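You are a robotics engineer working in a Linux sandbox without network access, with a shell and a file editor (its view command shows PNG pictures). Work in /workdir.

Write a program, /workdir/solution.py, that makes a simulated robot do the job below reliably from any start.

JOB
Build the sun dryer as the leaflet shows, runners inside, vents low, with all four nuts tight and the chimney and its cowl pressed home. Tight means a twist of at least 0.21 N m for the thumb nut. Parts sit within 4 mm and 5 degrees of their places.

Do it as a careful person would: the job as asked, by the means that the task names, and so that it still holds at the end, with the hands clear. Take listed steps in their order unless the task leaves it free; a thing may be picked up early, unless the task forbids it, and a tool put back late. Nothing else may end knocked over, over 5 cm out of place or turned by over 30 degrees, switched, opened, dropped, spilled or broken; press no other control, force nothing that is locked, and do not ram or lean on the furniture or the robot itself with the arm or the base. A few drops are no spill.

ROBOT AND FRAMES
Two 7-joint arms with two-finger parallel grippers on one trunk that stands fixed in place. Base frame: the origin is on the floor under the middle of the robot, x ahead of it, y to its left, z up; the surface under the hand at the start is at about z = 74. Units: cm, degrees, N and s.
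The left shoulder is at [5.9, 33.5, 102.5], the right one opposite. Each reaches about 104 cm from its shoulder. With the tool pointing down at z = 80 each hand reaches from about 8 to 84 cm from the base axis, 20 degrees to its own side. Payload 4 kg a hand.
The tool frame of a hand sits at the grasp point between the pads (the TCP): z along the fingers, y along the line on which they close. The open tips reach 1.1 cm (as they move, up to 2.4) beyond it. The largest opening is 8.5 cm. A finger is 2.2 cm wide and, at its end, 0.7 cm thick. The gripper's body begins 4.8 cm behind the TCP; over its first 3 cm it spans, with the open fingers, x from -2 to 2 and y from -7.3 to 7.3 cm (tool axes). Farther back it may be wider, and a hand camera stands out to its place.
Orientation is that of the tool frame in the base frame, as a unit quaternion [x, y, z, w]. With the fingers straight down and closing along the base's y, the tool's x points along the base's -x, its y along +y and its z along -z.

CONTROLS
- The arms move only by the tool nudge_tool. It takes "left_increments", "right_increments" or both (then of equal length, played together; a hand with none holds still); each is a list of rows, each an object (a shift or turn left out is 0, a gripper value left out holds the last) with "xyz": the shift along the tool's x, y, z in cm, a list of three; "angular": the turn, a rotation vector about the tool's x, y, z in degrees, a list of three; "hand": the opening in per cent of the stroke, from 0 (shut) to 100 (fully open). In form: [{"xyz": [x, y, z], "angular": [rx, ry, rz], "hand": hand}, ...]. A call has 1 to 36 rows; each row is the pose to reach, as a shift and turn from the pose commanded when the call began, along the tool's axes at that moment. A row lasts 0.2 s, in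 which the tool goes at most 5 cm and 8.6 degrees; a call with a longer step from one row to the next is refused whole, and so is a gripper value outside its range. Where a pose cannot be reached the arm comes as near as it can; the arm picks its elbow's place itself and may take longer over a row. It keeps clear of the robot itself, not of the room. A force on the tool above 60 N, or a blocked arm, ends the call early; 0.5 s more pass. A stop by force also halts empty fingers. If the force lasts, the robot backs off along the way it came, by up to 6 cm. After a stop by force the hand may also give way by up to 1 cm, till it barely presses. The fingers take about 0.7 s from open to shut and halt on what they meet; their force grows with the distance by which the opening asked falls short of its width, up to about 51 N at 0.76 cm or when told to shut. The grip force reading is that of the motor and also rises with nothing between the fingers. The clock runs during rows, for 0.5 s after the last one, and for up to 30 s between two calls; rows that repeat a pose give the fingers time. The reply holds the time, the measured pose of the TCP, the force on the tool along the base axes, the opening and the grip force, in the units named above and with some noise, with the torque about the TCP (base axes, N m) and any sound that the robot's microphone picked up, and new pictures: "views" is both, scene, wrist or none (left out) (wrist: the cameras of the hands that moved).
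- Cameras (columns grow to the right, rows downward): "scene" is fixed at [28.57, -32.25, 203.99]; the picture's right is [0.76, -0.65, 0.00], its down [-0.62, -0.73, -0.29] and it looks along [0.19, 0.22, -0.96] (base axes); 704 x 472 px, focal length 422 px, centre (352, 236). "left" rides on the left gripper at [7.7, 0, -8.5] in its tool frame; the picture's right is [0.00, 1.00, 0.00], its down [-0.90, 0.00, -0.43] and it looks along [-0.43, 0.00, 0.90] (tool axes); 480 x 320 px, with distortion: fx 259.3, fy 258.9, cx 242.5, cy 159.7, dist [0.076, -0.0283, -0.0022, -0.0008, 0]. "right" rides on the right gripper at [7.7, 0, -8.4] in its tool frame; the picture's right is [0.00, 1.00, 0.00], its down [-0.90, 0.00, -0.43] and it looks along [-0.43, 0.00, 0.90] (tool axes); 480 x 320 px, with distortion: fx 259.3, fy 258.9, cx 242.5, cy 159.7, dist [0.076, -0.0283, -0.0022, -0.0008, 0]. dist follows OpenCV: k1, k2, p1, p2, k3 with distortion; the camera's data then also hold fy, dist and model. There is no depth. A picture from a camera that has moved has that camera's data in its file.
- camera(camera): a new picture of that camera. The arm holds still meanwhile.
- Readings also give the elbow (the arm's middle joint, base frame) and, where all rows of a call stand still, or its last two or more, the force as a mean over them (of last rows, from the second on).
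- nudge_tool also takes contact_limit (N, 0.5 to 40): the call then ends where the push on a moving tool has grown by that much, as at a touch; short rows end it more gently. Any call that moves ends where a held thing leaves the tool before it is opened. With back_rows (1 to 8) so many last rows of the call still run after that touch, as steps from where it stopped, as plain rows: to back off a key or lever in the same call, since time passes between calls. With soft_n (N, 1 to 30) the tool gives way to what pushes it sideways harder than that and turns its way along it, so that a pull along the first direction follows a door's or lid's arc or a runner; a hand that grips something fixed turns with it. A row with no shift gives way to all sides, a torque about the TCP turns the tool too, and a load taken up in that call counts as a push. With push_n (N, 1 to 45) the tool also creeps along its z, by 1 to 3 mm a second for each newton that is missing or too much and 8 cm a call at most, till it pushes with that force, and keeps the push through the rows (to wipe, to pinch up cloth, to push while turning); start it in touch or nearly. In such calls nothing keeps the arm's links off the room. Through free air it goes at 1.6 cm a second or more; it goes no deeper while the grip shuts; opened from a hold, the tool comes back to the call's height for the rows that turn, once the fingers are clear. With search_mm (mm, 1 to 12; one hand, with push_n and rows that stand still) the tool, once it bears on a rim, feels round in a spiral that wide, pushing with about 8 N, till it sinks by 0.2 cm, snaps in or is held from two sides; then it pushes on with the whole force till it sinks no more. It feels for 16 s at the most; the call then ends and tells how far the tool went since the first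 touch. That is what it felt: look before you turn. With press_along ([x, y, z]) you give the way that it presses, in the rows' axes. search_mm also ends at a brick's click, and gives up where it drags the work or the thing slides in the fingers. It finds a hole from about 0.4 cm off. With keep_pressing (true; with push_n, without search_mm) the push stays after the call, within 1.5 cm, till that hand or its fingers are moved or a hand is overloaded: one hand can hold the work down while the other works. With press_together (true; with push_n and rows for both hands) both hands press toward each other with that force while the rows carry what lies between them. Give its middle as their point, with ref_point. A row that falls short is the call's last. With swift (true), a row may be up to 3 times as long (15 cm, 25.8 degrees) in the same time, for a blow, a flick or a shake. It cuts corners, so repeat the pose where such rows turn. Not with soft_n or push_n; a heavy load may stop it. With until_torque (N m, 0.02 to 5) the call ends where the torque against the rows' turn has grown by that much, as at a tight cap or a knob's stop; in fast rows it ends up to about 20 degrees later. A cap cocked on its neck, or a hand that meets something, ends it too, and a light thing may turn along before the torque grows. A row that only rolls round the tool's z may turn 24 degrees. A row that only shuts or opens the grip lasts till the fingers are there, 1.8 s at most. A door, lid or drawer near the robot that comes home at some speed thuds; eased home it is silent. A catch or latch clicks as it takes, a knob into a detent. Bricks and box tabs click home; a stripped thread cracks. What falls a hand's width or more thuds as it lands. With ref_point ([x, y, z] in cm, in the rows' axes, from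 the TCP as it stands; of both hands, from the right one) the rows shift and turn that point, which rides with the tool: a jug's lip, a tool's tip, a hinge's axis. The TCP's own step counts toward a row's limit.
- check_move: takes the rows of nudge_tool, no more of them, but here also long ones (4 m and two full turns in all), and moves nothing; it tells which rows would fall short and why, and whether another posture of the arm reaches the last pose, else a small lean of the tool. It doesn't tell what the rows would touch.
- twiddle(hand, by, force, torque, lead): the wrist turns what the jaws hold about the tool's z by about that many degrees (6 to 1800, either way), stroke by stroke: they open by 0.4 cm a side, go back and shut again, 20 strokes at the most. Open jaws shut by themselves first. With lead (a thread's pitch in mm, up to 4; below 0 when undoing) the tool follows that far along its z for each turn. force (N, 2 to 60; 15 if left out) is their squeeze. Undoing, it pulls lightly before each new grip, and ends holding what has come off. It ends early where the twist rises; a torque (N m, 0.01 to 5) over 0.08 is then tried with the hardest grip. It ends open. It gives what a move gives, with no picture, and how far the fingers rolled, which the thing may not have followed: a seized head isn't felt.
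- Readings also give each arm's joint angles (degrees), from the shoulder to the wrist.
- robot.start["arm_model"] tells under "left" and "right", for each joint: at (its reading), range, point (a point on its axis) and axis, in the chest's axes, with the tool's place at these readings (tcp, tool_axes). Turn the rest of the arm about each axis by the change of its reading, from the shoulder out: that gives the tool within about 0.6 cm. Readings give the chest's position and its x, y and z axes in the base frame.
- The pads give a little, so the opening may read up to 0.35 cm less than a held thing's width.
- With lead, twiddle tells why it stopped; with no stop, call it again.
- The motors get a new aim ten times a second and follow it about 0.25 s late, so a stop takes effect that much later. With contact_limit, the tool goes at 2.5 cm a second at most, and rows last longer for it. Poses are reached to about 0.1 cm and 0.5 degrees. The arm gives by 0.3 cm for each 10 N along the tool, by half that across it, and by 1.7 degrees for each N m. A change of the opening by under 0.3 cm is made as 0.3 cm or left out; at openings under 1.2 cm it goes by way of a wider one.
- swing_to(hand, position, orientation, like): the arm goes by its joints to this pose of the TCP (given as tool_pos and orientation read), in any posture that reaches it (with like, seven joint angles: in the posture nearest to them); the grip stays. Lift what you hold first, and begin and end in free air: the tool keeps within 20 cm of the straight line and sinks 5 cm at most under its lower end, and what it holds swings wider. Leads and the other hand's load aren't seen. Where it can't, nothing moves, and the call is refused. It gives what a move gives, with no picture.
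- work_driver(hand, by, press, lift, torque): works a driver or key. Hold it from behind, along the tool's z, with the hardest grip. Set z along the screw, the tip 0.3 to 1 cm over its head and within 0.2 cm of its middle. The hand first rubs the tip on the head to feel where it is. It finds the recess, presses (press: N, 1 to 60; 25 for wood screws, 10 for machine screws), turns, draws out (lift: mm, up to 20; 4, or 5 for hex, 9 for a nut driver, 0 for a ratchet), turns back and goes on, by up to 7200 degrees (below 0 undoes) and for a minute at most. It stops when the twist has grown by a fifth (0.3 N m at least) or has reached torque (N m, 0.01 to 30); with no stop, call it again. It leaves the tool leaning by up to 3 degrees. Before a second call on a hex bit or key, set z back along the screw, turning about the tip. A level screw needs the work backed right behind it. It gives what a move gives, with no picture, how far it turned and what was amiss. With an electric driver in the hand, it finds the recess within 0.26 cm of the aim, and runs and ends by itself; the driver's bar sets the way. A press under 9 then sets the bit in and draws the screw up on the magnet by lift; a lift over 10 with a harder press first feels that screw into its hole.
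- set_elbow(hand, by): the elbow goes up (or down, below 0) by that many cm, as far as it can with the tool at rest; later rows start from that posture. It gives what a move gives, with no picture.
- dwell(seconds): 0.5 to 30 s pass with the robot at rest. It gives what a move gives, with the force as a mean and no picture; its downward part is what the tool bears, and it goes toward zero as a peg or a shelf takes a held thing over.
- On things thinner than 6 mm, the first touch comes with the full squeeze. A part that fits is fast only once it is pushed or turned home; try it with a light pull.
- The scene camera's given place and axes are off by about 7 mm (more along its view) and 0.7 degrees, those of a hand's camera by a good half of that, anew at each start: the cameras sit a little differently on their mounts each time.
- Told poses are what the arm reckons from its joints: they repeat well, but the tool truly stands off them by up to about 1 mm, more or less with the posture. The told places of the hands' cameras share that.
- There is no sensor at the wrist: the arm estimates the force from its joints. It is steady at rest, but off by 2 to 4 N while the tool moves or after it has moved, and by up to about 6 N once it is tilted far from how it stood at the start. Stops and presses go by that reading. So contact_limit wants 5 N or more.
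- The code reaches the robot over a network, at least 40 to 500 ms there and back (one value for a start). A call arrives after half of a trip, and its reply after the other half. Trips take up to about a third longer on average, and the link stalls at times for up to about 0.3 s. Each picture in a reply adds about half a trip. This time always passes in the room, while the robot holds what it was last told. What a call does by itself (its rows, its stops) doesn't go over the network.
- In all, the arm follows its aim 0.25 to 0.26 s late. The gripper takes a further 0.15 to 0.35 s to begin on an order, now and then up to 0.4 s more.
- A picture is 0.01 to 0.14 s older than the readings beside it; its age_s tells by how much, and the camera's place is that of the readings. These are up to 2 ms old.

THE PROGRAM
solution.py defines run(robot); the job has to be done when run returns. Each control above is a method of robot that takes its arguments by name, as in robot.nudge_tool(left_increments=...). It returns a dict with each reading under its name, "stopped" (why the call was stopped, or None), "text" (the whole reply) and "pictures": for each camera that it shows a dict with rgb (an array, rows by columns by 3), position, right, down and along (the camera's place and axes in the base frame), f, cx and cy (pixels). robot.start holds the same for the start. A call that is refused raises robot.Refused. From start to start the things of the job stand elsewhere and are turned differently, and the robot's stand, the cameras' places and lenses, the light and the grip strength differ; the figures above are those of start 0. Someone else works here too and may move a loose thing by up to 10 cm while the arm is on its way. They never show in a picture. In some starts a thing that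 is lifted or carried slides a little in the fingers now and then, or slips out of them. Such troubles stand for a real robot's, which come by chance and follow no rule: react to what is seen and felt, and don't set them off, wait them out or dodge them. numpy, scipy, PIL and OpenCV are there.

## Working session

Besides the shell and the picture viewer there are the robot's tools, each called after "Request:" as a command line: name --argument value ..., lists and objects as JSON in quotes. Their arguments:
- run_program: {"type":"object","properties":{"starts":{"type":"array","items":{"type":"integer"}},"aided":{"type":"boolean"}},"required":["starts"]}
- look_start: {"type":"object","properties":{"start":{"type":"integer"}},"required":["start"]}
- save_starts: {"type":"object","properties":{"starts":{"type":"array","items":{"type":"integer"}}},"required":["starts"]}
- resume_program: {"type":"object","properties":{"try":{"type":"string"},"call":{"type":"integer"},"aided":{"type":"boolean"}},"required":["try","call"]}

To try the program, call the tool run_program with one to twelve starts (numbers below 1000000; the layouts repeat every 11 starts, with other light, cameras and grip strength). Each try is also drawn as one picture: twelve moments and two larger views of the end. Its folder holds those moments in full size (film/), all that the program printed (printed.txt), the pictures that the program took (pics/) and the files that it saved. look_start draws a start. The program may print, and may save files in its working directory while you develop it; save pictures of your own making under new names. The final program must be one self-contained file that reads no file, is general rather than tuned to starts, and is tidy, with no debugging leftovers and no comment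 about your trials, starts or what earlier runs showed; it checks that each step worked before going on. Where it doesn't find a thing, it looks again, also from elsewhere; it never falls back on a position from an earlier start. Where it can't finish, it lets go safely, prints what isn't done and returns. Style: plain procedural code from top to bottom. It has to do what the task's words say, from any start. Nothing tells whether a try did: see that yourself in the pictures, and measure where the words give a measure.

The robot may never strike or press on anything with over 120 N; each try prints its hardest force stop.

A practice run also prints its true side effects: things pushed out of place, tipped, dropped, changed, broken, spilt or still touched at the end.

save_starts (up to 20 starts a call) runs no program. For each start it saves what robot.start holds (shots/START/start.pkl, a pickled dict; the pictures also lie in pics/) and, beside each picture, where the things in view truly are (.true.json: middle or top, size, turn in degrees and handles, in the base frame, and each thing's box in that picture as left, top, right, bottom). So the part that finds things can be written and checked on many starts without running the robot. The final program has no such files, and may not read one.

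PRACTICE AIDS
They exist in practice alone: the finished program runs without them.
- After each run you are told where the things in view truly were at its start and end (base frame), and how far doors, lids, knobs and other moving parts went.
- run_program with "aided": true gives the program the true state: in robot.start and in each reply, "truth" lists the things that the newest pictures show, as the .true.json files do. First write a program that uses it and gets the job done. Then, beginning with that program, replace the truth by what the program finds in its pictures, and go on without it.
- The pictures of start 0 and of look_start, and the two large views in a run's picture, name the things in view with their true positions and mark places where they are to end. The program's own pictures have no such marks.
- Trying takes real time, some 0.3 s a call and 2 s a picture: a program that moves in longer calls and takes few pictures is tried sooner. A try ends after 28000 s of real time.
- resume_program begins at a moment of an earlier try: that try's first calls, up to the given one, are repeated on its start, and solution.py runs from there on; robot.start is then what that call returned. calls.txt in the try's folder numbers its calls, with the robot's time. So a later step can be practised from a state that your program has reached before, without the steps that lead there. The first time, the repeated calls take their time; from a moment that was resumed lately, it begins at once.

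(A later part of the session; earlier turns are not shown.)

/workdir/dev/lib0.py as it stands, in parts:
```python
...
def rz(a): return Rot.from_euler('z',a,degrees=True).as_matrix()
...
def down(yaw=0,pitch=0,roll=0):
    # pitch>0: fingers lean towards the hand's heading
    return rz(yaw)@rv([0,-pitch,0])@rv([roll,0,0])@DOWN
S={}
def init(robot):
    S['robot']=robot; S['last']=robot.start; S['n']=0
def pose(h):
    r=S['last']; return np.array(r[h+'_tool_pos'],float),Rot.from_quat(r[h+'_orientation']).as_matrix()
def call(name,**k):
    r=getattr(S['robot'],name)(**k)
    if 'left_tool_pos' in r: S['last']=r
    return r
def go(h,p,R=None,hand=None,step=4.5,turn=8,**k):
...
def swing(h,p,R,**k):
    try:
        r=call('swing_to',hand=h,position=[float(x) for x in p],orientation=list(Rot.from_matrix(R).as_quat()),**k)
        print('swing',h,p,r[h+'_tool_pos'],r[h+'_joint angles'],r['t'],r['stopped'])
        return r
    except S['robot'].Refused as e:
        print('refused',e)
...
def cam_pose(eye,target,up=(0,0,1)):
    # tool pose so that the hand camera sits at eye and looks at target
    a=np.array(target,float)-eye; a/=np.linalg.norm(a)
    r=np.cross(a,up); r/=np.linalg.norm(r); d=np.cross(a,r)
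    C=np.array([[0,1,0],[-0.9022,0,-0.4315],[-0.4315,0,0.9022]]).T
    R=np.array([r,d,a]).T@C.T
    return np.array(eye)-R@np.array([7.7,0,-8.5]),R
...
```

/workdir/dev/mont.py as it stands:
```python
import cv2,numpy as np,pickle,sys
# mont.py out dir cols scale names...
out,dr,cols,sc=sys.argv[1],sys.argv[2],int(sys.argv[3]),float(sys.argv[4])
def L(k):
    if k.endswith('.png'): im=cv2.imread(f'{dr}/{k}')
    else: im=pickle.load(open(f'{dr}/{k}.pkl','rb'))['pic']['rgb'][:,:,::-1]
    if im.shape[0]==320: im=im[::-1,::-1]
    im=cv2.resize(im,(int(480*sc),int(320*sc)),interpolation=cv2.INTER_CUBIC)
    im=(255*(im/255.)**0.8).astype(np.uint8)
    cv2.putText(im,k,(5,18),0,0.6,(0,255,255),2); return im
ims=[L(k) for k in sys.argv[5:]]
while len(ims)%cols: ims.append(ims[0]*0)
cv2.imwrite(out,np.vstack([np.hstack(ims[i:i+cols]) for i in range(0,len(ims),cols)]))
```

```bash
cd /workdir
python3 - <<'EOF'
import pickle,numpy as np
from scipy.spatial.transform import Rotation as Rot
np.set_printoptions(precision=3,suppress=True)
for s in (0,5):
  m=pickle.load(open(f'/workdir/shots/{s}/start.pkl','rb'))['arm_model']
  for h in m:
    a=m[h]; R=np.eye(3); t=np.zeros(3)
    print(h)
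    for i in range(7):
        ax=np.array(a['axis'][i]); ax/=np.linalg.norm(ax); p=np.array(a['point'][i])
        print(R@p+t,R@ax)
        Q=Rot.from_rotvec(-ax*a['at'][i],degrees=True).as_matrix()
        t=R@(p-Q@p)+t; R=R@Q
    print(R@a['tcp']+t,(R@np.array(a['tool_axes']).T).T.ravel())
EOF
```

```text
left
[  6.    33.   -12.84] [ 0.  0. -1.]
[ 5.997 33.536 -0.   ] [0. 1. 0.]
[ 6.002 34.17  21.038] [0. 0. 1.]
[ 5.998 33.538 42.077] [-0.  1.  0.]
[ 6.    32.902 62.925] [ 0. -0.  1.]
[ 5.993 32.88  73.518] [-0.  1.  0.]
[ 5.998 32.857 90.268] [ 0. -0.  1.]
[  6.     32.85  104.468] [-1. -0.  0.  0. -1. -0.  0. -0.  1.]
right
[  6.   -33.   -12.84] [0. 0. 1.]
[  6.002 -33.536   0.   ] [0. 1. 0.]
[  5.996 -34.172  21.039] [ 0. -0. -1.]
[  5.992 -33.541  42.071] [ 0.  1. -0.]
[  5.992 -32.9    62.918] [ 0.  0. -1.]
[  5.984 -32.882  73.511] [0. 1. 0.]
[  5.984 -32.875  90.261] [ 0.  0. -1.]
[  5.976 -32.881 104.461] [-1. -0. -0.  0. -1. -0. -0. -0.  1.]
left
[  6.    33.   -12.84] [ 0.  0. -1.]
[ 5.998 33.533  0.   ] [0. 1. 0.]
[ 6.007 34.179 21.039] [0. 0. 1.]
[ 6.006 33.534 42.079] [0. 1. 0.]
[ 6.01  32.898 62.925] [ 0. -0.  1.]
[ 6.005 32.88  73.52 ] [0. 1. 0.]
[ 6.013 32.859 90.27 ] [0. 0. 1.]
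[  6.017  32.859 104.47 ] [-1.  0.  0. -0. -1.  0.  0.  0.  1.]
right
[  6.   -33.   -12.84] [0. 0. 1.]
[  5.995 -33.536  -0.   ] [-0.  1.  0.]
[  6.004 -34.17   21.04 ] [-0.  0. -1.]
[  6.005 -33.528  42.08 ] [-0.  1. -0.]
[  6.009 -32.89   62.912] [-0. -0. -1.]
[  6.013 -32.876  73.507] [-0.  1.  0.]
[  6.011 -32.862  90.247] [-0.  0. -1.]
[  6.013 -32.868 104.457] [-1. -0.  0.  0. -1. -0.  0. -0.  1.]
```

```bash
cd /workdir; cat >> dev/lib0.py <<'EOF'

UP,FORE,TOOL=42.08,31.44,30.95
LIM=np.array([175,126,175,145,175,117,175.])
def _rz(a):
    c,s=np.cos(a),np.sin(a); o=np.zeros_like(c)
    return np.moveaxis(np.array([[c,-s,o],[s,c,o],[o,o,o+1]]),(0,1),(-2,-1))
def _ry(a):
    c,s=np.cos(a),np.sin(a); o=np.zeros_like(c)
    return np.moveaxis(np.array([[c,o,s],[o,o+1,o],[-s,o,c]]),(0,1),(-2,-1))
def ik(h,p,R):
    M=np.diag([1,1 if h=='left' else -1,1.])
    p=M@p; R=M@R@M
    Sh=np.array([6,33,102.5]); W=p-TOOL*R[:,2]; d=np.linalg.norm(W-Sh)
    if d>73.2: return []
    q4=np.arccos((d*d-UP**2-FORE**2)/(2*UP*FORE)); al=np.arccos((UP**2+d*d-FORE**2)/(2*UP*d))
    u=(W-Sh)/d; v=np.array([0,0,1.])-u[2]*u; v/=np.linalg.norm(v); w=np.cross(v,u)
    psi=np.radians(np.arange(-60,101,5.))[:,None]
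    e=np.cos(al)*u+np.sin(al)*(np.cos(psi)*v+np.sin(psi)*w)
    q1=-np.arctan2(e[:,1],e[:,0]); q2=np.arccos(e[:,2])
    R2=_rz(-q1)@_ry(q2); f=np.einsum('nji,nj->ni',R2,W-Sh-UP*e)
    q3=np.arctan2(f[:,1],f[:,0]); q4=q4+0*q1
    X=(R2@_rz(q3)@_ry(q4)).transpose(0,2,1)@R@np.diag([-1,-1,1.])
    q5=np.arctan2(X[:,1,2],X[:,0,2]); q6=np.arccos(X[:,2,2]); q7=np.arctan2(X[:,2,1],-X[:,2,0])
    Q=np.degrees(np.stack([q1,q2,q3,q4,q5,q6,q7],1))
    cost=((np.degrees(psi[:,0])-20)/60)**2+(np.maximum(0,25-(LIM-abs(Q)))**2).sum(1)/400
    ok=(abs(Q)<LIM-2).all(1)
    return [Q[i] for i in np.argsort(cost) if ok[i]]
def sw(h,p,R):
    Q=ik(h,np.array(p,float),R)
    if not len(Q): print('no ik',p); return
    print('like',Q[0].round(0))
    return swing(h,p,R,like=[float(x) for x in Q[0]])
def err(h,p,R):
    p1,R1=pose(h); return np.round(p1-p,2),np.round(Rot.from_matrix(R1@R.T).as_rotvec(degrees=True),2)
def rel(h,d,n=1,w=(0,0,0),hand=None,**k):
    p0,R0=pose(h); d=R0.T@np.array(d,float); w=R0.T@np.array(w,float)
    rows=[dict(xyz=list(d*(i+1)/n),angular=list(w*(i+1)/n)) for i in range(n)]
    if hand is not None:
        for r in rows: r['hand']=hand
    return call('nudge_tool',**{h+'_increments':rows},**k)
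def say(h,tag=''):
    r=S['last']; print(tag,r['t'],r[h+'_tool_pos'],'F',r[h+'_wrist_force'],'T',r[h+'_wrist_torque'],'w',r[h+'_grip_width'],r[h+'_gripper_force'],r['stopped'])
def truth(name=None):
    r=call('camera',camera='scene')
    for t in r['truth']:
        if name is None or t['name'] in name: print(t['name'],t['centre'],t['yaw'],t['tilt'])
EOF
cat dev/lib0.py > solution.py; cat >> solution.py <<'EOF'

def run(robot):
    init(robot)
    h='right'
    for p,R in (([55,-25,100],down(-90)),([40,-45,95],down(-200)),([60,-10,100],down(-280))):
        p=np.array(p,float)
        sw(h,p,R); print(err(h,p,R))
        call('dwell',seconds=0.5); print('dwell',err(h,p,R))
        for i in range(4):
            e,w=err(h,p,R)
            rel(h,-e,1,-w); print('corr',err(h,p,R),S['last']['t'])
        call('dwell',seconds=1); print('dwell',err(h,p,R)); say(h)
        for d in (0.02,0.02,0.05,-0.05,-0.02,-0.02):
            rel(h,[d,0,0]); print('step',d,err(h,p,R))
    sw(h,[60,-10,100],down(-90))
    sw(h,[67.3,-8,92],down(-90))
    rel(h,[0,0,0],hand=30)
    go(h,[67.3,-8,85],down(-90),contact_limit=8); say(h)
    r=rel(h,[0,0,0],hand=0); say(h); print(r['text'])
    for i in range(5):
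        r=rel(h,[0,0,0],hand=0,w=(0,0,3)); say(h)
    truth(('end wall','vented wall','dryer base'))
    r=rel(h,[0,0,0],n=3,w=(0,0,-15)); say(h)
    rel(h,[0,0,0],hand=30)
    rel(h,[0,0,8],n=3)
    print(robot.check_move(right_increments=[dict(xyz=[0,0,-40]),dict(xyz=[0,40,0])]))
EOF
```

```text
(no output)
```

Request:
run_program --starts '[8]' --aided true

```text
start 8: the program ran to its end; ended at 75 s after 54 calls; force stops 0; side effects: none; picture: runs/005_start8/film.png
truly, at the start (base frame, cm): dryer base middle [50.9, -6.4, 75.2], turned -87.0 degrees; corner post middle [45.6, -28.5, 82.4], turned -88.0 degrees; corner post middle [50.8, -28.3, 82.4], turned -88.0 degrees; corner post middle [56.0, -28.1, 82.4], turned -88.0 degrees; corner post middle [61.2, -28.0, 82.4], turned -88.0 degrees; end wall middle [67.1, -8.0, 80.3], turned 90.0 degrees; vented wall middle [74.5, -8.1, 80.3], turned -90.0 degrees; end wall middle [70.5, -8.1, 80.3], turned 90.0 degrees; vented wall middle [77.9, -8.1, 80.3], turned -90.0 degrees; heat plate middle [63.3, 47.3, 75.4], turned 88.0 degrees; drying screen middle [36.7, -49.5, 75.4], turned -81.0 degrees; drying screen middle [64.5, -53.4, 75.4], turned -49.0 degrees; glazed lid middle [38.3, 41.3, 75.9], turned -86.0 degrees; thermometer middle [33.1, 7.1, 75.2], turned 97.0 degrees; thumb nut middle [32.5, 10.8, 74.8], turned -112.0 degrees; thumb nut middle [78.7, 17.0, 74.8], turned 74.0 degrees
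truly, at the end (base frame, cm): dryer base middle [50.9, -6.4, 75.2], turned -87.0 degrees; corner post middle [45.6, -28.5, 82.4], turned -88.0 degrees; corner post middle [50.8, -28.3, 82.4], turned -88.0 degrees; corner post middle [56.0, -28.1, 82.4], turned -88.0 degrees; corner post middle [61.2, -28.0, 82.4], turned -88.0 degrees; end wall middle [66.8, -7.9, 80.3], turned 91.0 degrees; vented wall middle [74.0, -7.8, 80.3], turned -89.0 degrees; end wall middle [70.3, -7.9, 80.3], turned 92.0 degrees; vented wall middle [77.5, -7.7, 80.3], turned -89.0 degrees; heat plate middle [63.3, 47.3, 75.4], turned 88.0 degrees; drying screen middle [36.7, -49.5, 75.4], turned -81.0 degrees; drying screen middle [64.5, -53.4, 75.4], turned -49.0 degrees; glazed lid middle [38.3, 41.3, 75.9], turned -86.0 degrees; thermometer middle [33.1, 7.1, 75.2], turned 97.0 degrees; thumb nut middle [32.5, 10.8, 74.8], turned -112.0 degrees; thumb nut middle [78.7, 17.0, 74.8], turned 74.0 degrees
w 1, 2 (row 1: joint 4, 6 at its end (1 is at the shoulder); short by 27.2 cm and 2.0 degrees; no clear posture reaches the last pose from here)', 'right hand would fall short': 'row 1, 2 (row 1: joint 4, 6 at its end (1 is at the shoulder); short by 27.2 cm and 2.0 degrees; no clear posture reaches the last pose from here)', 'truth': [{'name': 'dryer base', 'centre': [50.9, -6.4, 75.2], 'size': [31.0, 23.0, 2.4], 'yaw': -87.0, 'tilt': 0, 'foot_top_z': [74.0, 76.4]}, {'name': 'corner post', 'centre': [45.6, -28.5, 82.4], 'size': [2.4, 2.4, 15.0], 'yaw': -88.0, 'tilt': 0, 'foot_top_z': [74.9, 89.9]}, {'name': 'corner post', 'centre': [50.8, -28.3, 82.4], 'size': [2.4, 2.4, 15.0], 'yaw': -88.0, 'tilt': 0, 'foot_top_z': [74.9, 89.9]}, {'name': 'corner post', 'centre': [56.0, -28.1, 82.4], 'size':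 [2.4, 2.4, 15.0], 'yaw': -88.0, 'tilt': 0, 'foot_top_z': [74.9, 89.9]}, {'name': 'corner post', 'centre': [61.2, -28.0, 82.4], 'size': [2.4, 2.4, 15.0], 'yaw': -88.0, 'tilt': 0, 'foot_top_z': [74.9, 89.9]}, {'name': 'end wall', 'centre': [66.8, -7.9, 80.3], 'size': [17.0, 1.4, 11.0], 'yaw': 91.0, 'tilt': 0, 'foot_top_z': [74.8, 85.7]}, {'name': 'vented wall', 'centre': [74.0, -7.8, 80.3], 'size': [25.0, 0.6, 11.0], 'yaw': -89.0, 'tilt': 0, 'foot_top_z': [74.8, 85.7]}, {'name': 'end wall', 'centre': [70.3, -7.9, 80.3], 'size': [17.0, 1.4, 11.0], 'yaw': 92.0, 'tilt': 0, 'foot_top_z': [74.8, 85.8]}, {'name': 'vented wall', 'centre': [77.5, -7.7, 80.3], 'size': [25.0, 0.6, 11.0], 'yaw': -89.0, 'tilt': 0, 'foot_top_z': [74.8, 85.7]}, {'name': 'heat plate', 'centre': [63.3, 47.3, 75.4], 'size': [23.7, 17.4, 2.8], 'yaw': 88.0, 'tilt': 0, 'foot_top_z': [74.0, 76.8]}, {'name': 'drying screen', 'centre': [36.7, -49.5, 75.4], 'size': [25.4, 15.6, 2.8], 'yaw': -81.0, 'tilt': 0, 'foot_top_z': [74.0, 76.8]}, {'name': 'drying screen', 'centre': [64.5, -53.4, 75.4], 'size': [25.4, 15.6, 2.8], 'yaw': -49.0, 'tilt': 0, 'foot_top_z': [74.0, 76.8]}, {'name': 'glazed lid', 'centre': [38.3, 41.3, 75.9], 'size': [30.0, 21.6, 3.8], 'yaw': -86.0, 'tilt': 0, 'foot_top_z': [74.0, 77.8]}, {'name': 'thermometer', 'centre': [33.1, 7.1, 75.2], 'size': [4.0, 4.0, 3.4], 'yaw': 97.0, 'tilt': 47, 'foot_top_z': [72.4, 78.1]}, {'name': 'thumb nut', 'centre': [32.5, 10.8, 74.8], 'size': [2.9, 2.9, 1.7], 'yaw': -112.0, 'tilt': 180, 'foot_top_z': [74.0, 75.7]}, {'name': 'thumb nut', 'centre': [78.7, 17.0, 74.8], 'size': [2.9, 2.9, 1.7], 'yaw': 74.0, 'tilt': 0, 'foot_top_z': [74.0, 75.7]}], 'pictures': {}}
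```

```bash
cd /workdir; cat runs/004*/printed.txt | head -48 | sed 's/array//g'
```

```text
cat: 'runs/004*/printed.txt': No such file or directory
```

```bash
cd /workdir; cat runs/005*/printed.txt | sed 's/array//g' | cut -c1-220 | grep -v -e joint -e elbow -e ^left_ -e chest
```

```text
like [-12.  31. -35.  79.  18.  76.  66.]
swing right [ 55. -25. 100.] [54.97, -25.0, 100.01] [-11.0, 31.7, -34.0, 77.7, 17.3, 75.9, 67.1] 4.6 None
(([-0.03,  0.  ,  0.01]), ([0.24, 0.24, 0.32]))
dwell (([-0.03,  0.01,  0.  ]), ([0.24, 0.24, 0.32]))
corr (([0.06, 0.03, 0.03]), ([-0.32, -0.32, -0.16])) 6.5
corr (([-0.04, -0.04, -0.04]), ([ 0.24,  0.08, -0.16])) 7.3
corr (([ 0.  , -0.05,  0.04]), ([ 0.  ,  0.  , -0.08])) 8.1
corr (([ 0.04,  0.08, -0.09]), ([ 0.  ,  0.  , -0.08])) 8.9
dwell (([ 0.03,  0.07, -0.08]), ([ 0.  ,  0.  , -0.08]))
 10.5 [55.03, -24.93, 99.92] F [-0.2, 1.4, 0.3] T [-0.19, -0.02, -0.13] w 8.53 0.0 None
step 0.02 (([ 0.03,  0.07, -0.08]), ([ 0.  ,  0.  , -0.08]))
step 0.02 (([ 0.03,  0.07, -0.08]), ([ 0.  ,  0.  , -0.08]))
step 0.05 (([ 0.12,  0.06, -0.06]), ([ 0.  ,  0.  , -0.08]))
step -0.05 (([ 0.02,  0.07, -0.07]), ([ 0.  ,  0.  , -0.08]))
step -0.02 (([ 0.02,  0.07, -0.06]), ([ 0.  ,  0.  , -0.08]))
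step -0.02 (([ 0.02,  0.07, -0.07]), ([ 0.  ,  0.  , -0.08]))
like [-62.  20. -55. 110.  19.  59. -22.]
swing right [ 40. -45.  95.] [40.0, -45.03, 95.05] [-58.7, 20.9, -51.1, 108.8, 18.9, 59.0, -20.2] 20.4 None
(([ 0.  , -0.03,  0.05]), ([-0.02, -0.11,  0.19]))
dwell (([ 0.02, -0.02,  0.03]), ([0. , 0. , 0.3]))
corr (([ 0.02, -0.02,  0.03]), ([-0.02, -0.11, -0.17])) 22.3
corr (([-0.02,  0.01, -0.02]), ([-0.02, -0.11, -0.17])) 23.1
corr (([-0.02,  0.02, -0.03]), ([ 0.  ,  0.  , -0.17])) 23.9
corr (([-0.02,  0.01, -0.01]), ([0.06, 0.34, 0.08])) 24.7
dwell (([-0.03,  0.01, -0.01]), ([-0.07,  0.25,  0.08]))
 26.3 [39.97, -44.99, 94.99] F [0.2, 0.2, 0.6] T [-0.03, 0.09, -0.1] w 8.53 0.0 None
step 0.02 (([-0.03,  0.01, -0.01]), ([-0.07,  0.25,  0.08]))
step 0.02 (([ 0.07,  0.  , -0.02]), ([0.06, 0.34, 0.08]))
step 0.05 (([ 0.07,  0.  , -0.02]), ([0.06, 0.34, 0.08]))
step -0.05 (([ 0.07,  0.  , -0.01]), ([-0.07,  0.25,  0.08]))
step -0.02 (([ 0.07,  0.  , -0.02]), ([0.06, 0.34, 0.08]))
step -0.02 (([-0.03,  0.01, -0.02]), ([-0.07,  0.25,  0.08]))
like [  11.   43.  -27.   56.   18.   85. -134.]
swing right [ 60. -10. 100.] [60.02, -10.0, 99.97] [11.4, 43.7, -27.5, 54.4, 18.5, 85.8, -133.4] 37.7 None
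(([ 0.02,  0.  , -0.03]), ([0.03, 0.32, 0.02]))
dwell (([ 0.01, -0.01, -0.01]), ([0.01, 0.16, 0.18]))
corr (([-0.02, -0.03, -0.03]), ([-0.01, -0.16, -0.39])) 39.8
corr (([ 0.  , -0.02,  0.07]), ([-0.01, -0.16,  0.18])) 40.6
corr (([ 0.04,  0.11, -0.01]), ([0.01, 0.16, 0.18])) 41.4
corr (([-0.01, -0.07, -0.06]), ([0.03, 0.32, 0.18])) 42.2
dwell (([ 0.  , -0.06, -0.05]), ([0.01, 0.16, 0.18]))
 43.9 [60.0, -10.06, 99.95] F [-0.7, 1.0, 0.8] T [-0.13, -0.02, -0.15] w 8.53 0.1 None
step 0.02 (([ 0.  , -0.06, -0.05]), ([0.01, 0.16, 0.18]))
step 0.02 (([ 0.  , -0.06, -0.04]), ([0.01, 0.16, 0.02]))
step 0.05 (([ 0.1 , -0.05, -0.01]), ([0.01, 0.16, 0.02]))
step -0.05 (([-0.01, -0.05, -0.05]), ([0.03, 0.32, 0.02]))
step -0.02 (([ 0.01, -0.05, -0.03]), ([0.01, 0.16, 0.02]))
step -0.02 (([ 0.01, -0.05, -0.04]), ([0.01, 0.16, 0.02]))
like [ 11.  43. -27.  56.  18.  85.  56.]
swing right [60, -10, 100] [60.03, -10.0, 99.97] [11.3, 43.6, -28.0, 54.6, 19.0, 85.7, 56.2] 59.1 None
like [ 15.  57. -23.  40.  19.  86.  60.]
swing right [67.3, -8, 92] [67.3, -8.0, 91.99] [14.9, 58.3, -25.2, 38.5, 21.2, 86.2, 59.6] 60.7 None
go right [67.3 -8.  85. ] err [-0.01  0.   -0.08] 0.16 None [14.0, 61.0, -24.4, 46.1, 21.8, 76.4, 58.1] 65.5
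 65.5 [67.29, -8.0, 84.92] F [-0.2, 1.1, 1.9] T [-0.2, -0.02, -0.12] w 2.59 0.1 None
 66.9 [67.41, -7.99, 85.09] F [2.4, 1.0, 2.1] T [-0.12, -0.16, -0.22] w 0.61 41.6 None
t: 66.9
right_tool_pos: [67.41, -7.99, 85.09]
right_orientation: [0.708, 0.706, 0.004, 0.004]
right_wrist_force: [2.4, 1.0, 2.1]
right_mean force: [1.03, 0.83, 1.36]
right_wrist_torque: [-0.12, -0.16, -0.22]
right_grip_width: 0.61
right_gripper_force: 41.6
 67.7 [67.27, -8.0, 85.08] F [2.2, 1.1, 3.4] T [-0.24, 0.06, -0.37] w 0.61 42.2 None
 68.5 [67.24, -8.0, 85.08] F [-0.8, 0.6, 2.7] T [-0.05, -0.1, -0.37] w 0.61 42.1 None
 69.3 [67.24, -7.98, 85.08] F [-0.5, 0.0, 3.4] T [-0.14, -0.07, -0.3] w 0.61 42.2 None
 70.2 [67.33, -7.96, 85.1] F [0.4, 0.7, 2.9] T [0.02, -0.03, -0.39] w 0.61 41.6 None
 71.0 [67.3, -7.91, 85.1] F [-0.3, 1.0, 2.2] T [-0.09, -0.04, -0.44] w 0.61 42.8 None
dryer base [50.9, -6.4, 75.2] -87.0 0
end wall [66.9, -8.0, 80.3] 104.0 0
vented wall [73.9, -6.4, 80.3] -77.0 0
end wall [69.8, -7.4, 80.2] 104.0 5
vented wall [77.2, -5.6, 80.3] -77.0 0
 72.3 [67.29, -7.9, 85.09] F [2.0, 0.6, 2.5] T [-0.11, 0.11, 0.28] w 0.61 42.3 None
```

```bash
cd /workdir
cat >> dev/lib0.py <<'EOF'
import builtins
def print(*a):
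    with open('log.txt','a') as f: builtins.print(*a,file=f)
def snap(h,name):
    r=call('camera',camera=h)
    pic=r['pictures'][h]
    pickle.dump(dict(pic=pic,hand=h,r={k:v for k,v in S['last'].items() if k not in('pictures','text')},truth=r.get('truth')),open(name+'.pkl','wb'))
    return pic
def vw(h,target,dist,yaw,elev,name,hand=None):
    a=rz(yaw)@np.array([np.cos(np.radians(elev)),0,-np.sin(np.radians(elev))])
    up=-(rz(yaw)@np.array([np.sin(np.radians(elev)),0,np.cos(np.radians(elev))]))
    p,R=cam_pose(np.array(target)-a*dist,target,up=up)
    hi=p.copy(); hi[2]=max(p[2],97)
    if not len(ik(h,p,R)) or not len(ik(h,hi,R)): print('skip',name); return
    p0,R0=pose(h)
    if p0[2]<96: go(h,[p0[0],p0[1],97],R0)
    if sw(h,hi,R) is None: return
    if p[2]<97: go(h,p,R)
    if hand is not None: rel(h,[0,0,0],hand=hand)
    call('dwell',seconds=0.5)
    snap(h,name)
EOF
cat dev/lib0.py > solution.py; cat >> solution.py <<'EOF'

def run(robot):
    init(robot)
    T={}
    for t in robot.start['truth']: T.setdefault(t['name'],[]).append(np.array(t['centre']))
    B=T['dryer base'][0]+[0,0,1.2]
    park={'left':[35,50,105],'right':[35,-55,105]}
    for h,o,s in (('right','left',-1),('left','right',1)):
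        sw(o,park[o],down(-s*30))
        for i,(d,yaw,el,w) in enumerate([(36,0,80,100),(34,90,75,60),(34,180,75,30),(30,270,75,0),(24,45,65,100),(24,135,90,0),(40,225,60,60)]):
            vw(h,B,d,s*yaw,el,f'{h}_base{i}',w)
        rel(h,[0,0,0],hand=100)
        if h=='right':
            P=T['corner post']; c=np.mean(P,0)
            vw(h,P[0]+[0,0,5],14,0,80,'post0'); vw(h,P[1]+[0,0,5],14,-90,80,'post1'); vw(h,c,24,-270,50,'post2'); vw(h,c,30,-80,55,'post3'); vw(h,c,30,-180,70,'post4')
            W=np.mean(T['end wall']+T['vented wall'],0)
            vw(h,W,24,0,45,'wall0'); vw(h,W,26,-280,60,'wall1'); vw(h,W,26,-310,45,'wall2'); vw(h,W+[-4,0,0],22,-270,80,'wall3')
            s0=T['drying screen'][0]
            vw(h,s0,26,0,80,'scr0'); vw(h,s0,26,-90,60,'scr1'); vw(h,s0,26,-200,60,'scr2')
            for n,c in (('chim',[29.5,-26,75.5]),('ther',[32,-10.5,76]),):
                vw(h,c,16,0,85,n+'0'); vw(h,c,17,-90,45,n+'1'); vw(h,c,17,-180,45,n+'2'); vw(h,c,17,-270,35,n+'3')
        else:
            for n,c in (('lid',T['glazed lid'][0]),('plate',T['heat plate'][0])):
                vw(h,c,30,0,75,n+'0'); vw(h,c,26,90,65,n+'1'); vw(h,c,26,270,55,n+'2'); vw(h,c,20,30,45,n+'3')
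            for n,c in (('cowl',[34,12,76]),('nut',[45.6,14.2,75]),('block',[31,0,75])):
                vw(h,c,16,0,85,n+'0'); vw(h,c,17,90,40,n+'1'); vw(h,c,17,180,45,n+'2'); vw(h,c,17,270,30,n+'3')
        p0,R0=pose(h); go(h,[p0[0],p0[1],100],R0)
EOF
```

```text
(no output)
```

Request:
run_program --starts '[1]' --aided true

```text
start 1: the program ran to its end; ended at 605 s after 254 calls; force stops 0; side effects: none; picture: runs/006_start1/film.png
truly, at the start (base frame, cm): dryer base middle [51.4, -8.6, 75.2], turned -89.0 degrees; corner post middle [51.9, -29.0, 82.4], turned -90.0 degrees; corner post middle [57.1, -29.1, 82.4], turned -90.0 degrees; corner post middle [62.3, -29.1, 82.4], turned -90.0 degrees; corner post middle [67.5, -29.1, 82.4], turned -90.0 degrees; end wall middle [68.1, -8.4, 80.3], turned 90.0 degrees; vented wall middle [75.5, -8.4, 80.3], turned -90.0 degrees; end wall middle [71.5, -8.4, 80.3], turned 90.0 degrees; vented wall middle [78.9, -8.4, 80.3], turned -90.0 degrees; heat plate middle [65.3, 30.4, 75.4], turned -177.0 degrees; drying screen middle [38.5, -50.2, 75.4], turned -86.0 degrees; drying screen middle [63.9, -53.7, 75.4], turned 110.0 degrees; glazed lid middle [38.6, 35.1, 75.9], turned -86.0 degrees; thermometer middle [32.0, -10.5, 75.7], turned -163.0 degrees; thumb nut middle [24.9, 13.3, 74.8], turned -122.0 degrees; thumb nut middle [45.6, 14.2, 74.8], turned 140.0 degrees
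truly, at the end (base frame, cm): dryer base middle [51.4, -8.6, 75.2], turned -89.0 degrees; corner post middle [51.9, -29.0, 82.4], turned -90.0 degrees; corner post middle [57.1, -29.1, 82.4], turned -90.0 degrees; corner post middle [62.3, -29.1, 82.4], turned -90.0 degrees; corner post middle [67.5, -29.1, 82.4], turned -90.0 degrees; end wall middle [68.1, -8.4, 80.3], turned 90.0 degrees; vented wall middle [75.5, -8.4, 80.3], turned -90.0 degrees; end wall middle [71.5, -8.4, 80.3], turned 90.0 degrees; vented wall middle [78.9, -8.4, 80.3], turned -90.0 degrees; heat plate middle [65.3, 30.4, 75.4], turned -177.0 degrees; drying screen middle [38.5, -50.2, 75.4], turned -86.0 degrees; drying screen middle [63.9, -53.7, 75.4], turned 110.0 degrees; glazed lid middle [38.6, 35.1, 75.9], turned -86.0 degrees; thermometer middle [32.0, -10.5, 75.7], turned -163.0 degrees; thumb nut middle [24.9, 13.3, 74.8], turned -122.0 degrees; thumb nut middle [45.6, 14.2, 74.8], turned 140.0 degrees
```

```bash
cd /workdir; ls runs; d=$(ls -d runs/*start1); ls $d | tr '\n' ' '; grep -e skip -e refused $d/log.txt
```

```text
002_start8
003_start8
005_start8
006_start1
block0.pkl block1.pkl block2.pkl block3.pkl calls.txt chim0.pkl chim1.pkl chim2.pkl chim3.pkl cowl0.pkl cowl1.pkl cowl2.pkl cowl3.pkl film film.png left_base1.pkl left_base2.pkl left_base3.pkl left_base4.pkl left_base5.pkl left_base6.pkl lid0.pkl lid1.pkl lid2.pkl log.txt nut0.pkl nut1.pkl nut2.pkl nut3.pkl pics plate0.pkl plate1.pkl plate2.pkl plate3.pkl post0.pkl post1.pkl post2.pkl post3.pkl post4.pkl printed.txt right_base0.pkl right_base1.pkl right_base2.pkl right_base3.pkl right_base4.pkl right_base5.pkl right_base6.pkl scr0.pkl scr1.pkl scr2.pkl solution.py ther0.pkl ther1.pkl ther2.pkl ther3.pkl wall0.pkl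 wall1.pkl wall2.pkl skip wall3
skip left_base0
skip lid3
```

```bash
cd /workdir; d=runs/006_start1; head -30 $d/log.txt | cut -c1-200; ls -l --time-style=full-iso $d/*.pkl | awk '{print $7,$9}' | sort | head -12; python3 dev/mont.py view/a.png $d 4 1 right_base0 right_base1 right_base2 right_base3 right_base4 right_base5 post0 post1 post2 post3 wall0 wall1 wall2 chim0 chim1 chim2
```

```text
like [-97.  24. -93. 101.  24.  81. 150.]
swing left [35, 50, 105] [35.01, 49.99, 104.97] [-92.6, 26.3, -88.9, 99.4, 26.5, 81.3, 149.3] 5.0 None
like [ 16.  41. -21.  57.   5.  97. 147.]
swing right [ 50.28664787  -8.6        101.59823626] [50.28, -8.59, 101.56] [15.5, 41.1, -21.1, 56.6, 5.3, 97.3, 146.5] 7.2 None
like [  5.  32. -34.  79.   9.  68.  53.]
swing right [51.4        -5.81235161 99.47346268] [51.41, -5.78, 99.52] [5.7, 33.0, -33.7, 77.6, 9.4, 68.4, 53.3] 15.6 None
like [  8.  31. -36.  81.  26.  66. -48.]
swing right [54.18764839 -8.6        99.47346268] [54.22, -8.63, 99.49] [9.8, 31.0, -32.9, 80.5, 25.0, 66.0, -46.6] 24.9 None
like [  15.   37.  -31.   74.   26.   82. -138.]
swing right [ 51.4        -10.35237221  97.        ] [51.42, -10.33, 96.96] [15.2, 38.0, -30.8, 73.1, 26.3, 81.7, -137.5] 33.6 None
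go right [ 51.4 -10.4  95.6] err [0.01 0.03 0.09] 0.55 None [15.3, 38.1, -30.4, 75.1, 26.8, 79.2, -137.9] 34.5
go right [ 51.4 -10.4  97. ] err [0.   0.04 0.02] 0.14 None [15.4, 37.3, -30.4, 73.9, 26.3, 80.8, -137.1] 38.7
like [ 11.  34. -33.  79.  18.  72.  89.]
swing right [49.61400392 -6.81400392 97.        ] [49.63, -6.79, 97.01] [11.4, 34.7, -33.5, 78.5, 18.8, 72.4, 89.2] 51.0 None
go right [49.6 -6.8 89.6] err [-0.05 -0.01 -0.06] 0.46 None [11.6, 39.3, -31.9, 85.7, 21.4, 61.4, 87.3] 52.4
go right [49.6 -6.8 97. ] err [-0.01 -0.01  0.04] 0.11 None [10.8, 34.7, -33.9, 78.7, 18.6, 72.3, 89.7] 57.3
like [-21.  21. -54. 111.  18.  32.   4.]
swing right [ 49.08126251 -10.91873749  97.        ] [49.11, -10.93, 96.99] [-18.4, 22.0, -50.9, 109.9, 16.8, 32.0, 6.0] 62.5 None
go right [ 49.1 -10.9  89.4] err [-0.08 -0.02  0.  ] 0.24 None [-7.4, 27.2, -37.6, 117.4, 25.4, 17.5, -1.5] 63.8
go right [ 49.1 -10.9  97. ] err [ 0.   -0.09  0.01] 0.28 None [-18.2, 21.7, -51.1, 110.4, 18.5, 31.7, 4.0] 68.5
like [  2.  40. -28.  55.  13.  90. -70.]
swing right [ 59.64805635 -16.84805635 103.16190943] [59.65, -16.84, 103.15] [2.4, 40.4, -28.0, 54.8, 13.6, 89.7, -69.8] 73.2 None
like [-18.  46. -47.  66.  26.  95. 155.]
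swing right [ 54.60690778 -29.          97.        ] [54.6, -28.93, 97.02] [-17.0, 47.0, -47.2, 64.8, 26.7, 94.8, 154.7] 90.7 None
go right [ 54.6 -29.   90.9] err [-0.02  0.   -0.01] 0.48 None [-17.7, 50.7, -46.1, 70.3, 28.3, 87.2, 154.1] 91.8
go right [ 54.6 -29.   97. ] err [ 0.   -0.03  0.02] 0.13 None [-17.2, 47.2, -47.2, 64.5, 26.3, 95.1, 155.7] 94.8
like [-27.  35. -33.  79.   3.  70.  88.]
swing right [ 57.1        -31.80690778  97.        ] [57.1, -31.83, 96.99] [-26.1, 35.7, -31.6, 78.6, 2.5, 69.8, 88.8] 99.1 None
go right [ 57.1 -31.8  90.9] err [-0.05  0.05  0.04] 0.19 None [-25.8, 39.5, -30.6, 84.0, 3.8, 61.1, 89.4] 100.3
go right [ 57.  -31.8  97. ] err [ 0.06 -0.07  0.04] 0.11 None [-26.1, 35.7, -31.6, 78.4, 2.5, 70.0, 88.7] 103.2
14:00:03.899022714 runs/006_start1/right_base0.pkl
14:00:11.638431430 runs/006_start1/right_base1.pkl
14:00:20.233562157 runs/006_start1/right_base2.pkl
14:00:28.266707773 runs/006_start1/right_base3.pkl
14:00:45.629953992 runs/006_start1/right_base4.pkl
14:00:55.570039922 runs/006_start1/right_base5.pkl
14:01:04.784191422 runs/006_start1/right_base6.pkl
14:01:18.542664333 runs/006_start1/post0.pkl
14:01:26.112434947 runs/006_start1/post1.pkl
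14:01:37.550281518 runs/006_start1/post2.pkl
14:01:46.787830766 runs/006_start1/post3.pkl
14:01:52.703706757 runs/006_start1/post4.pkl
```

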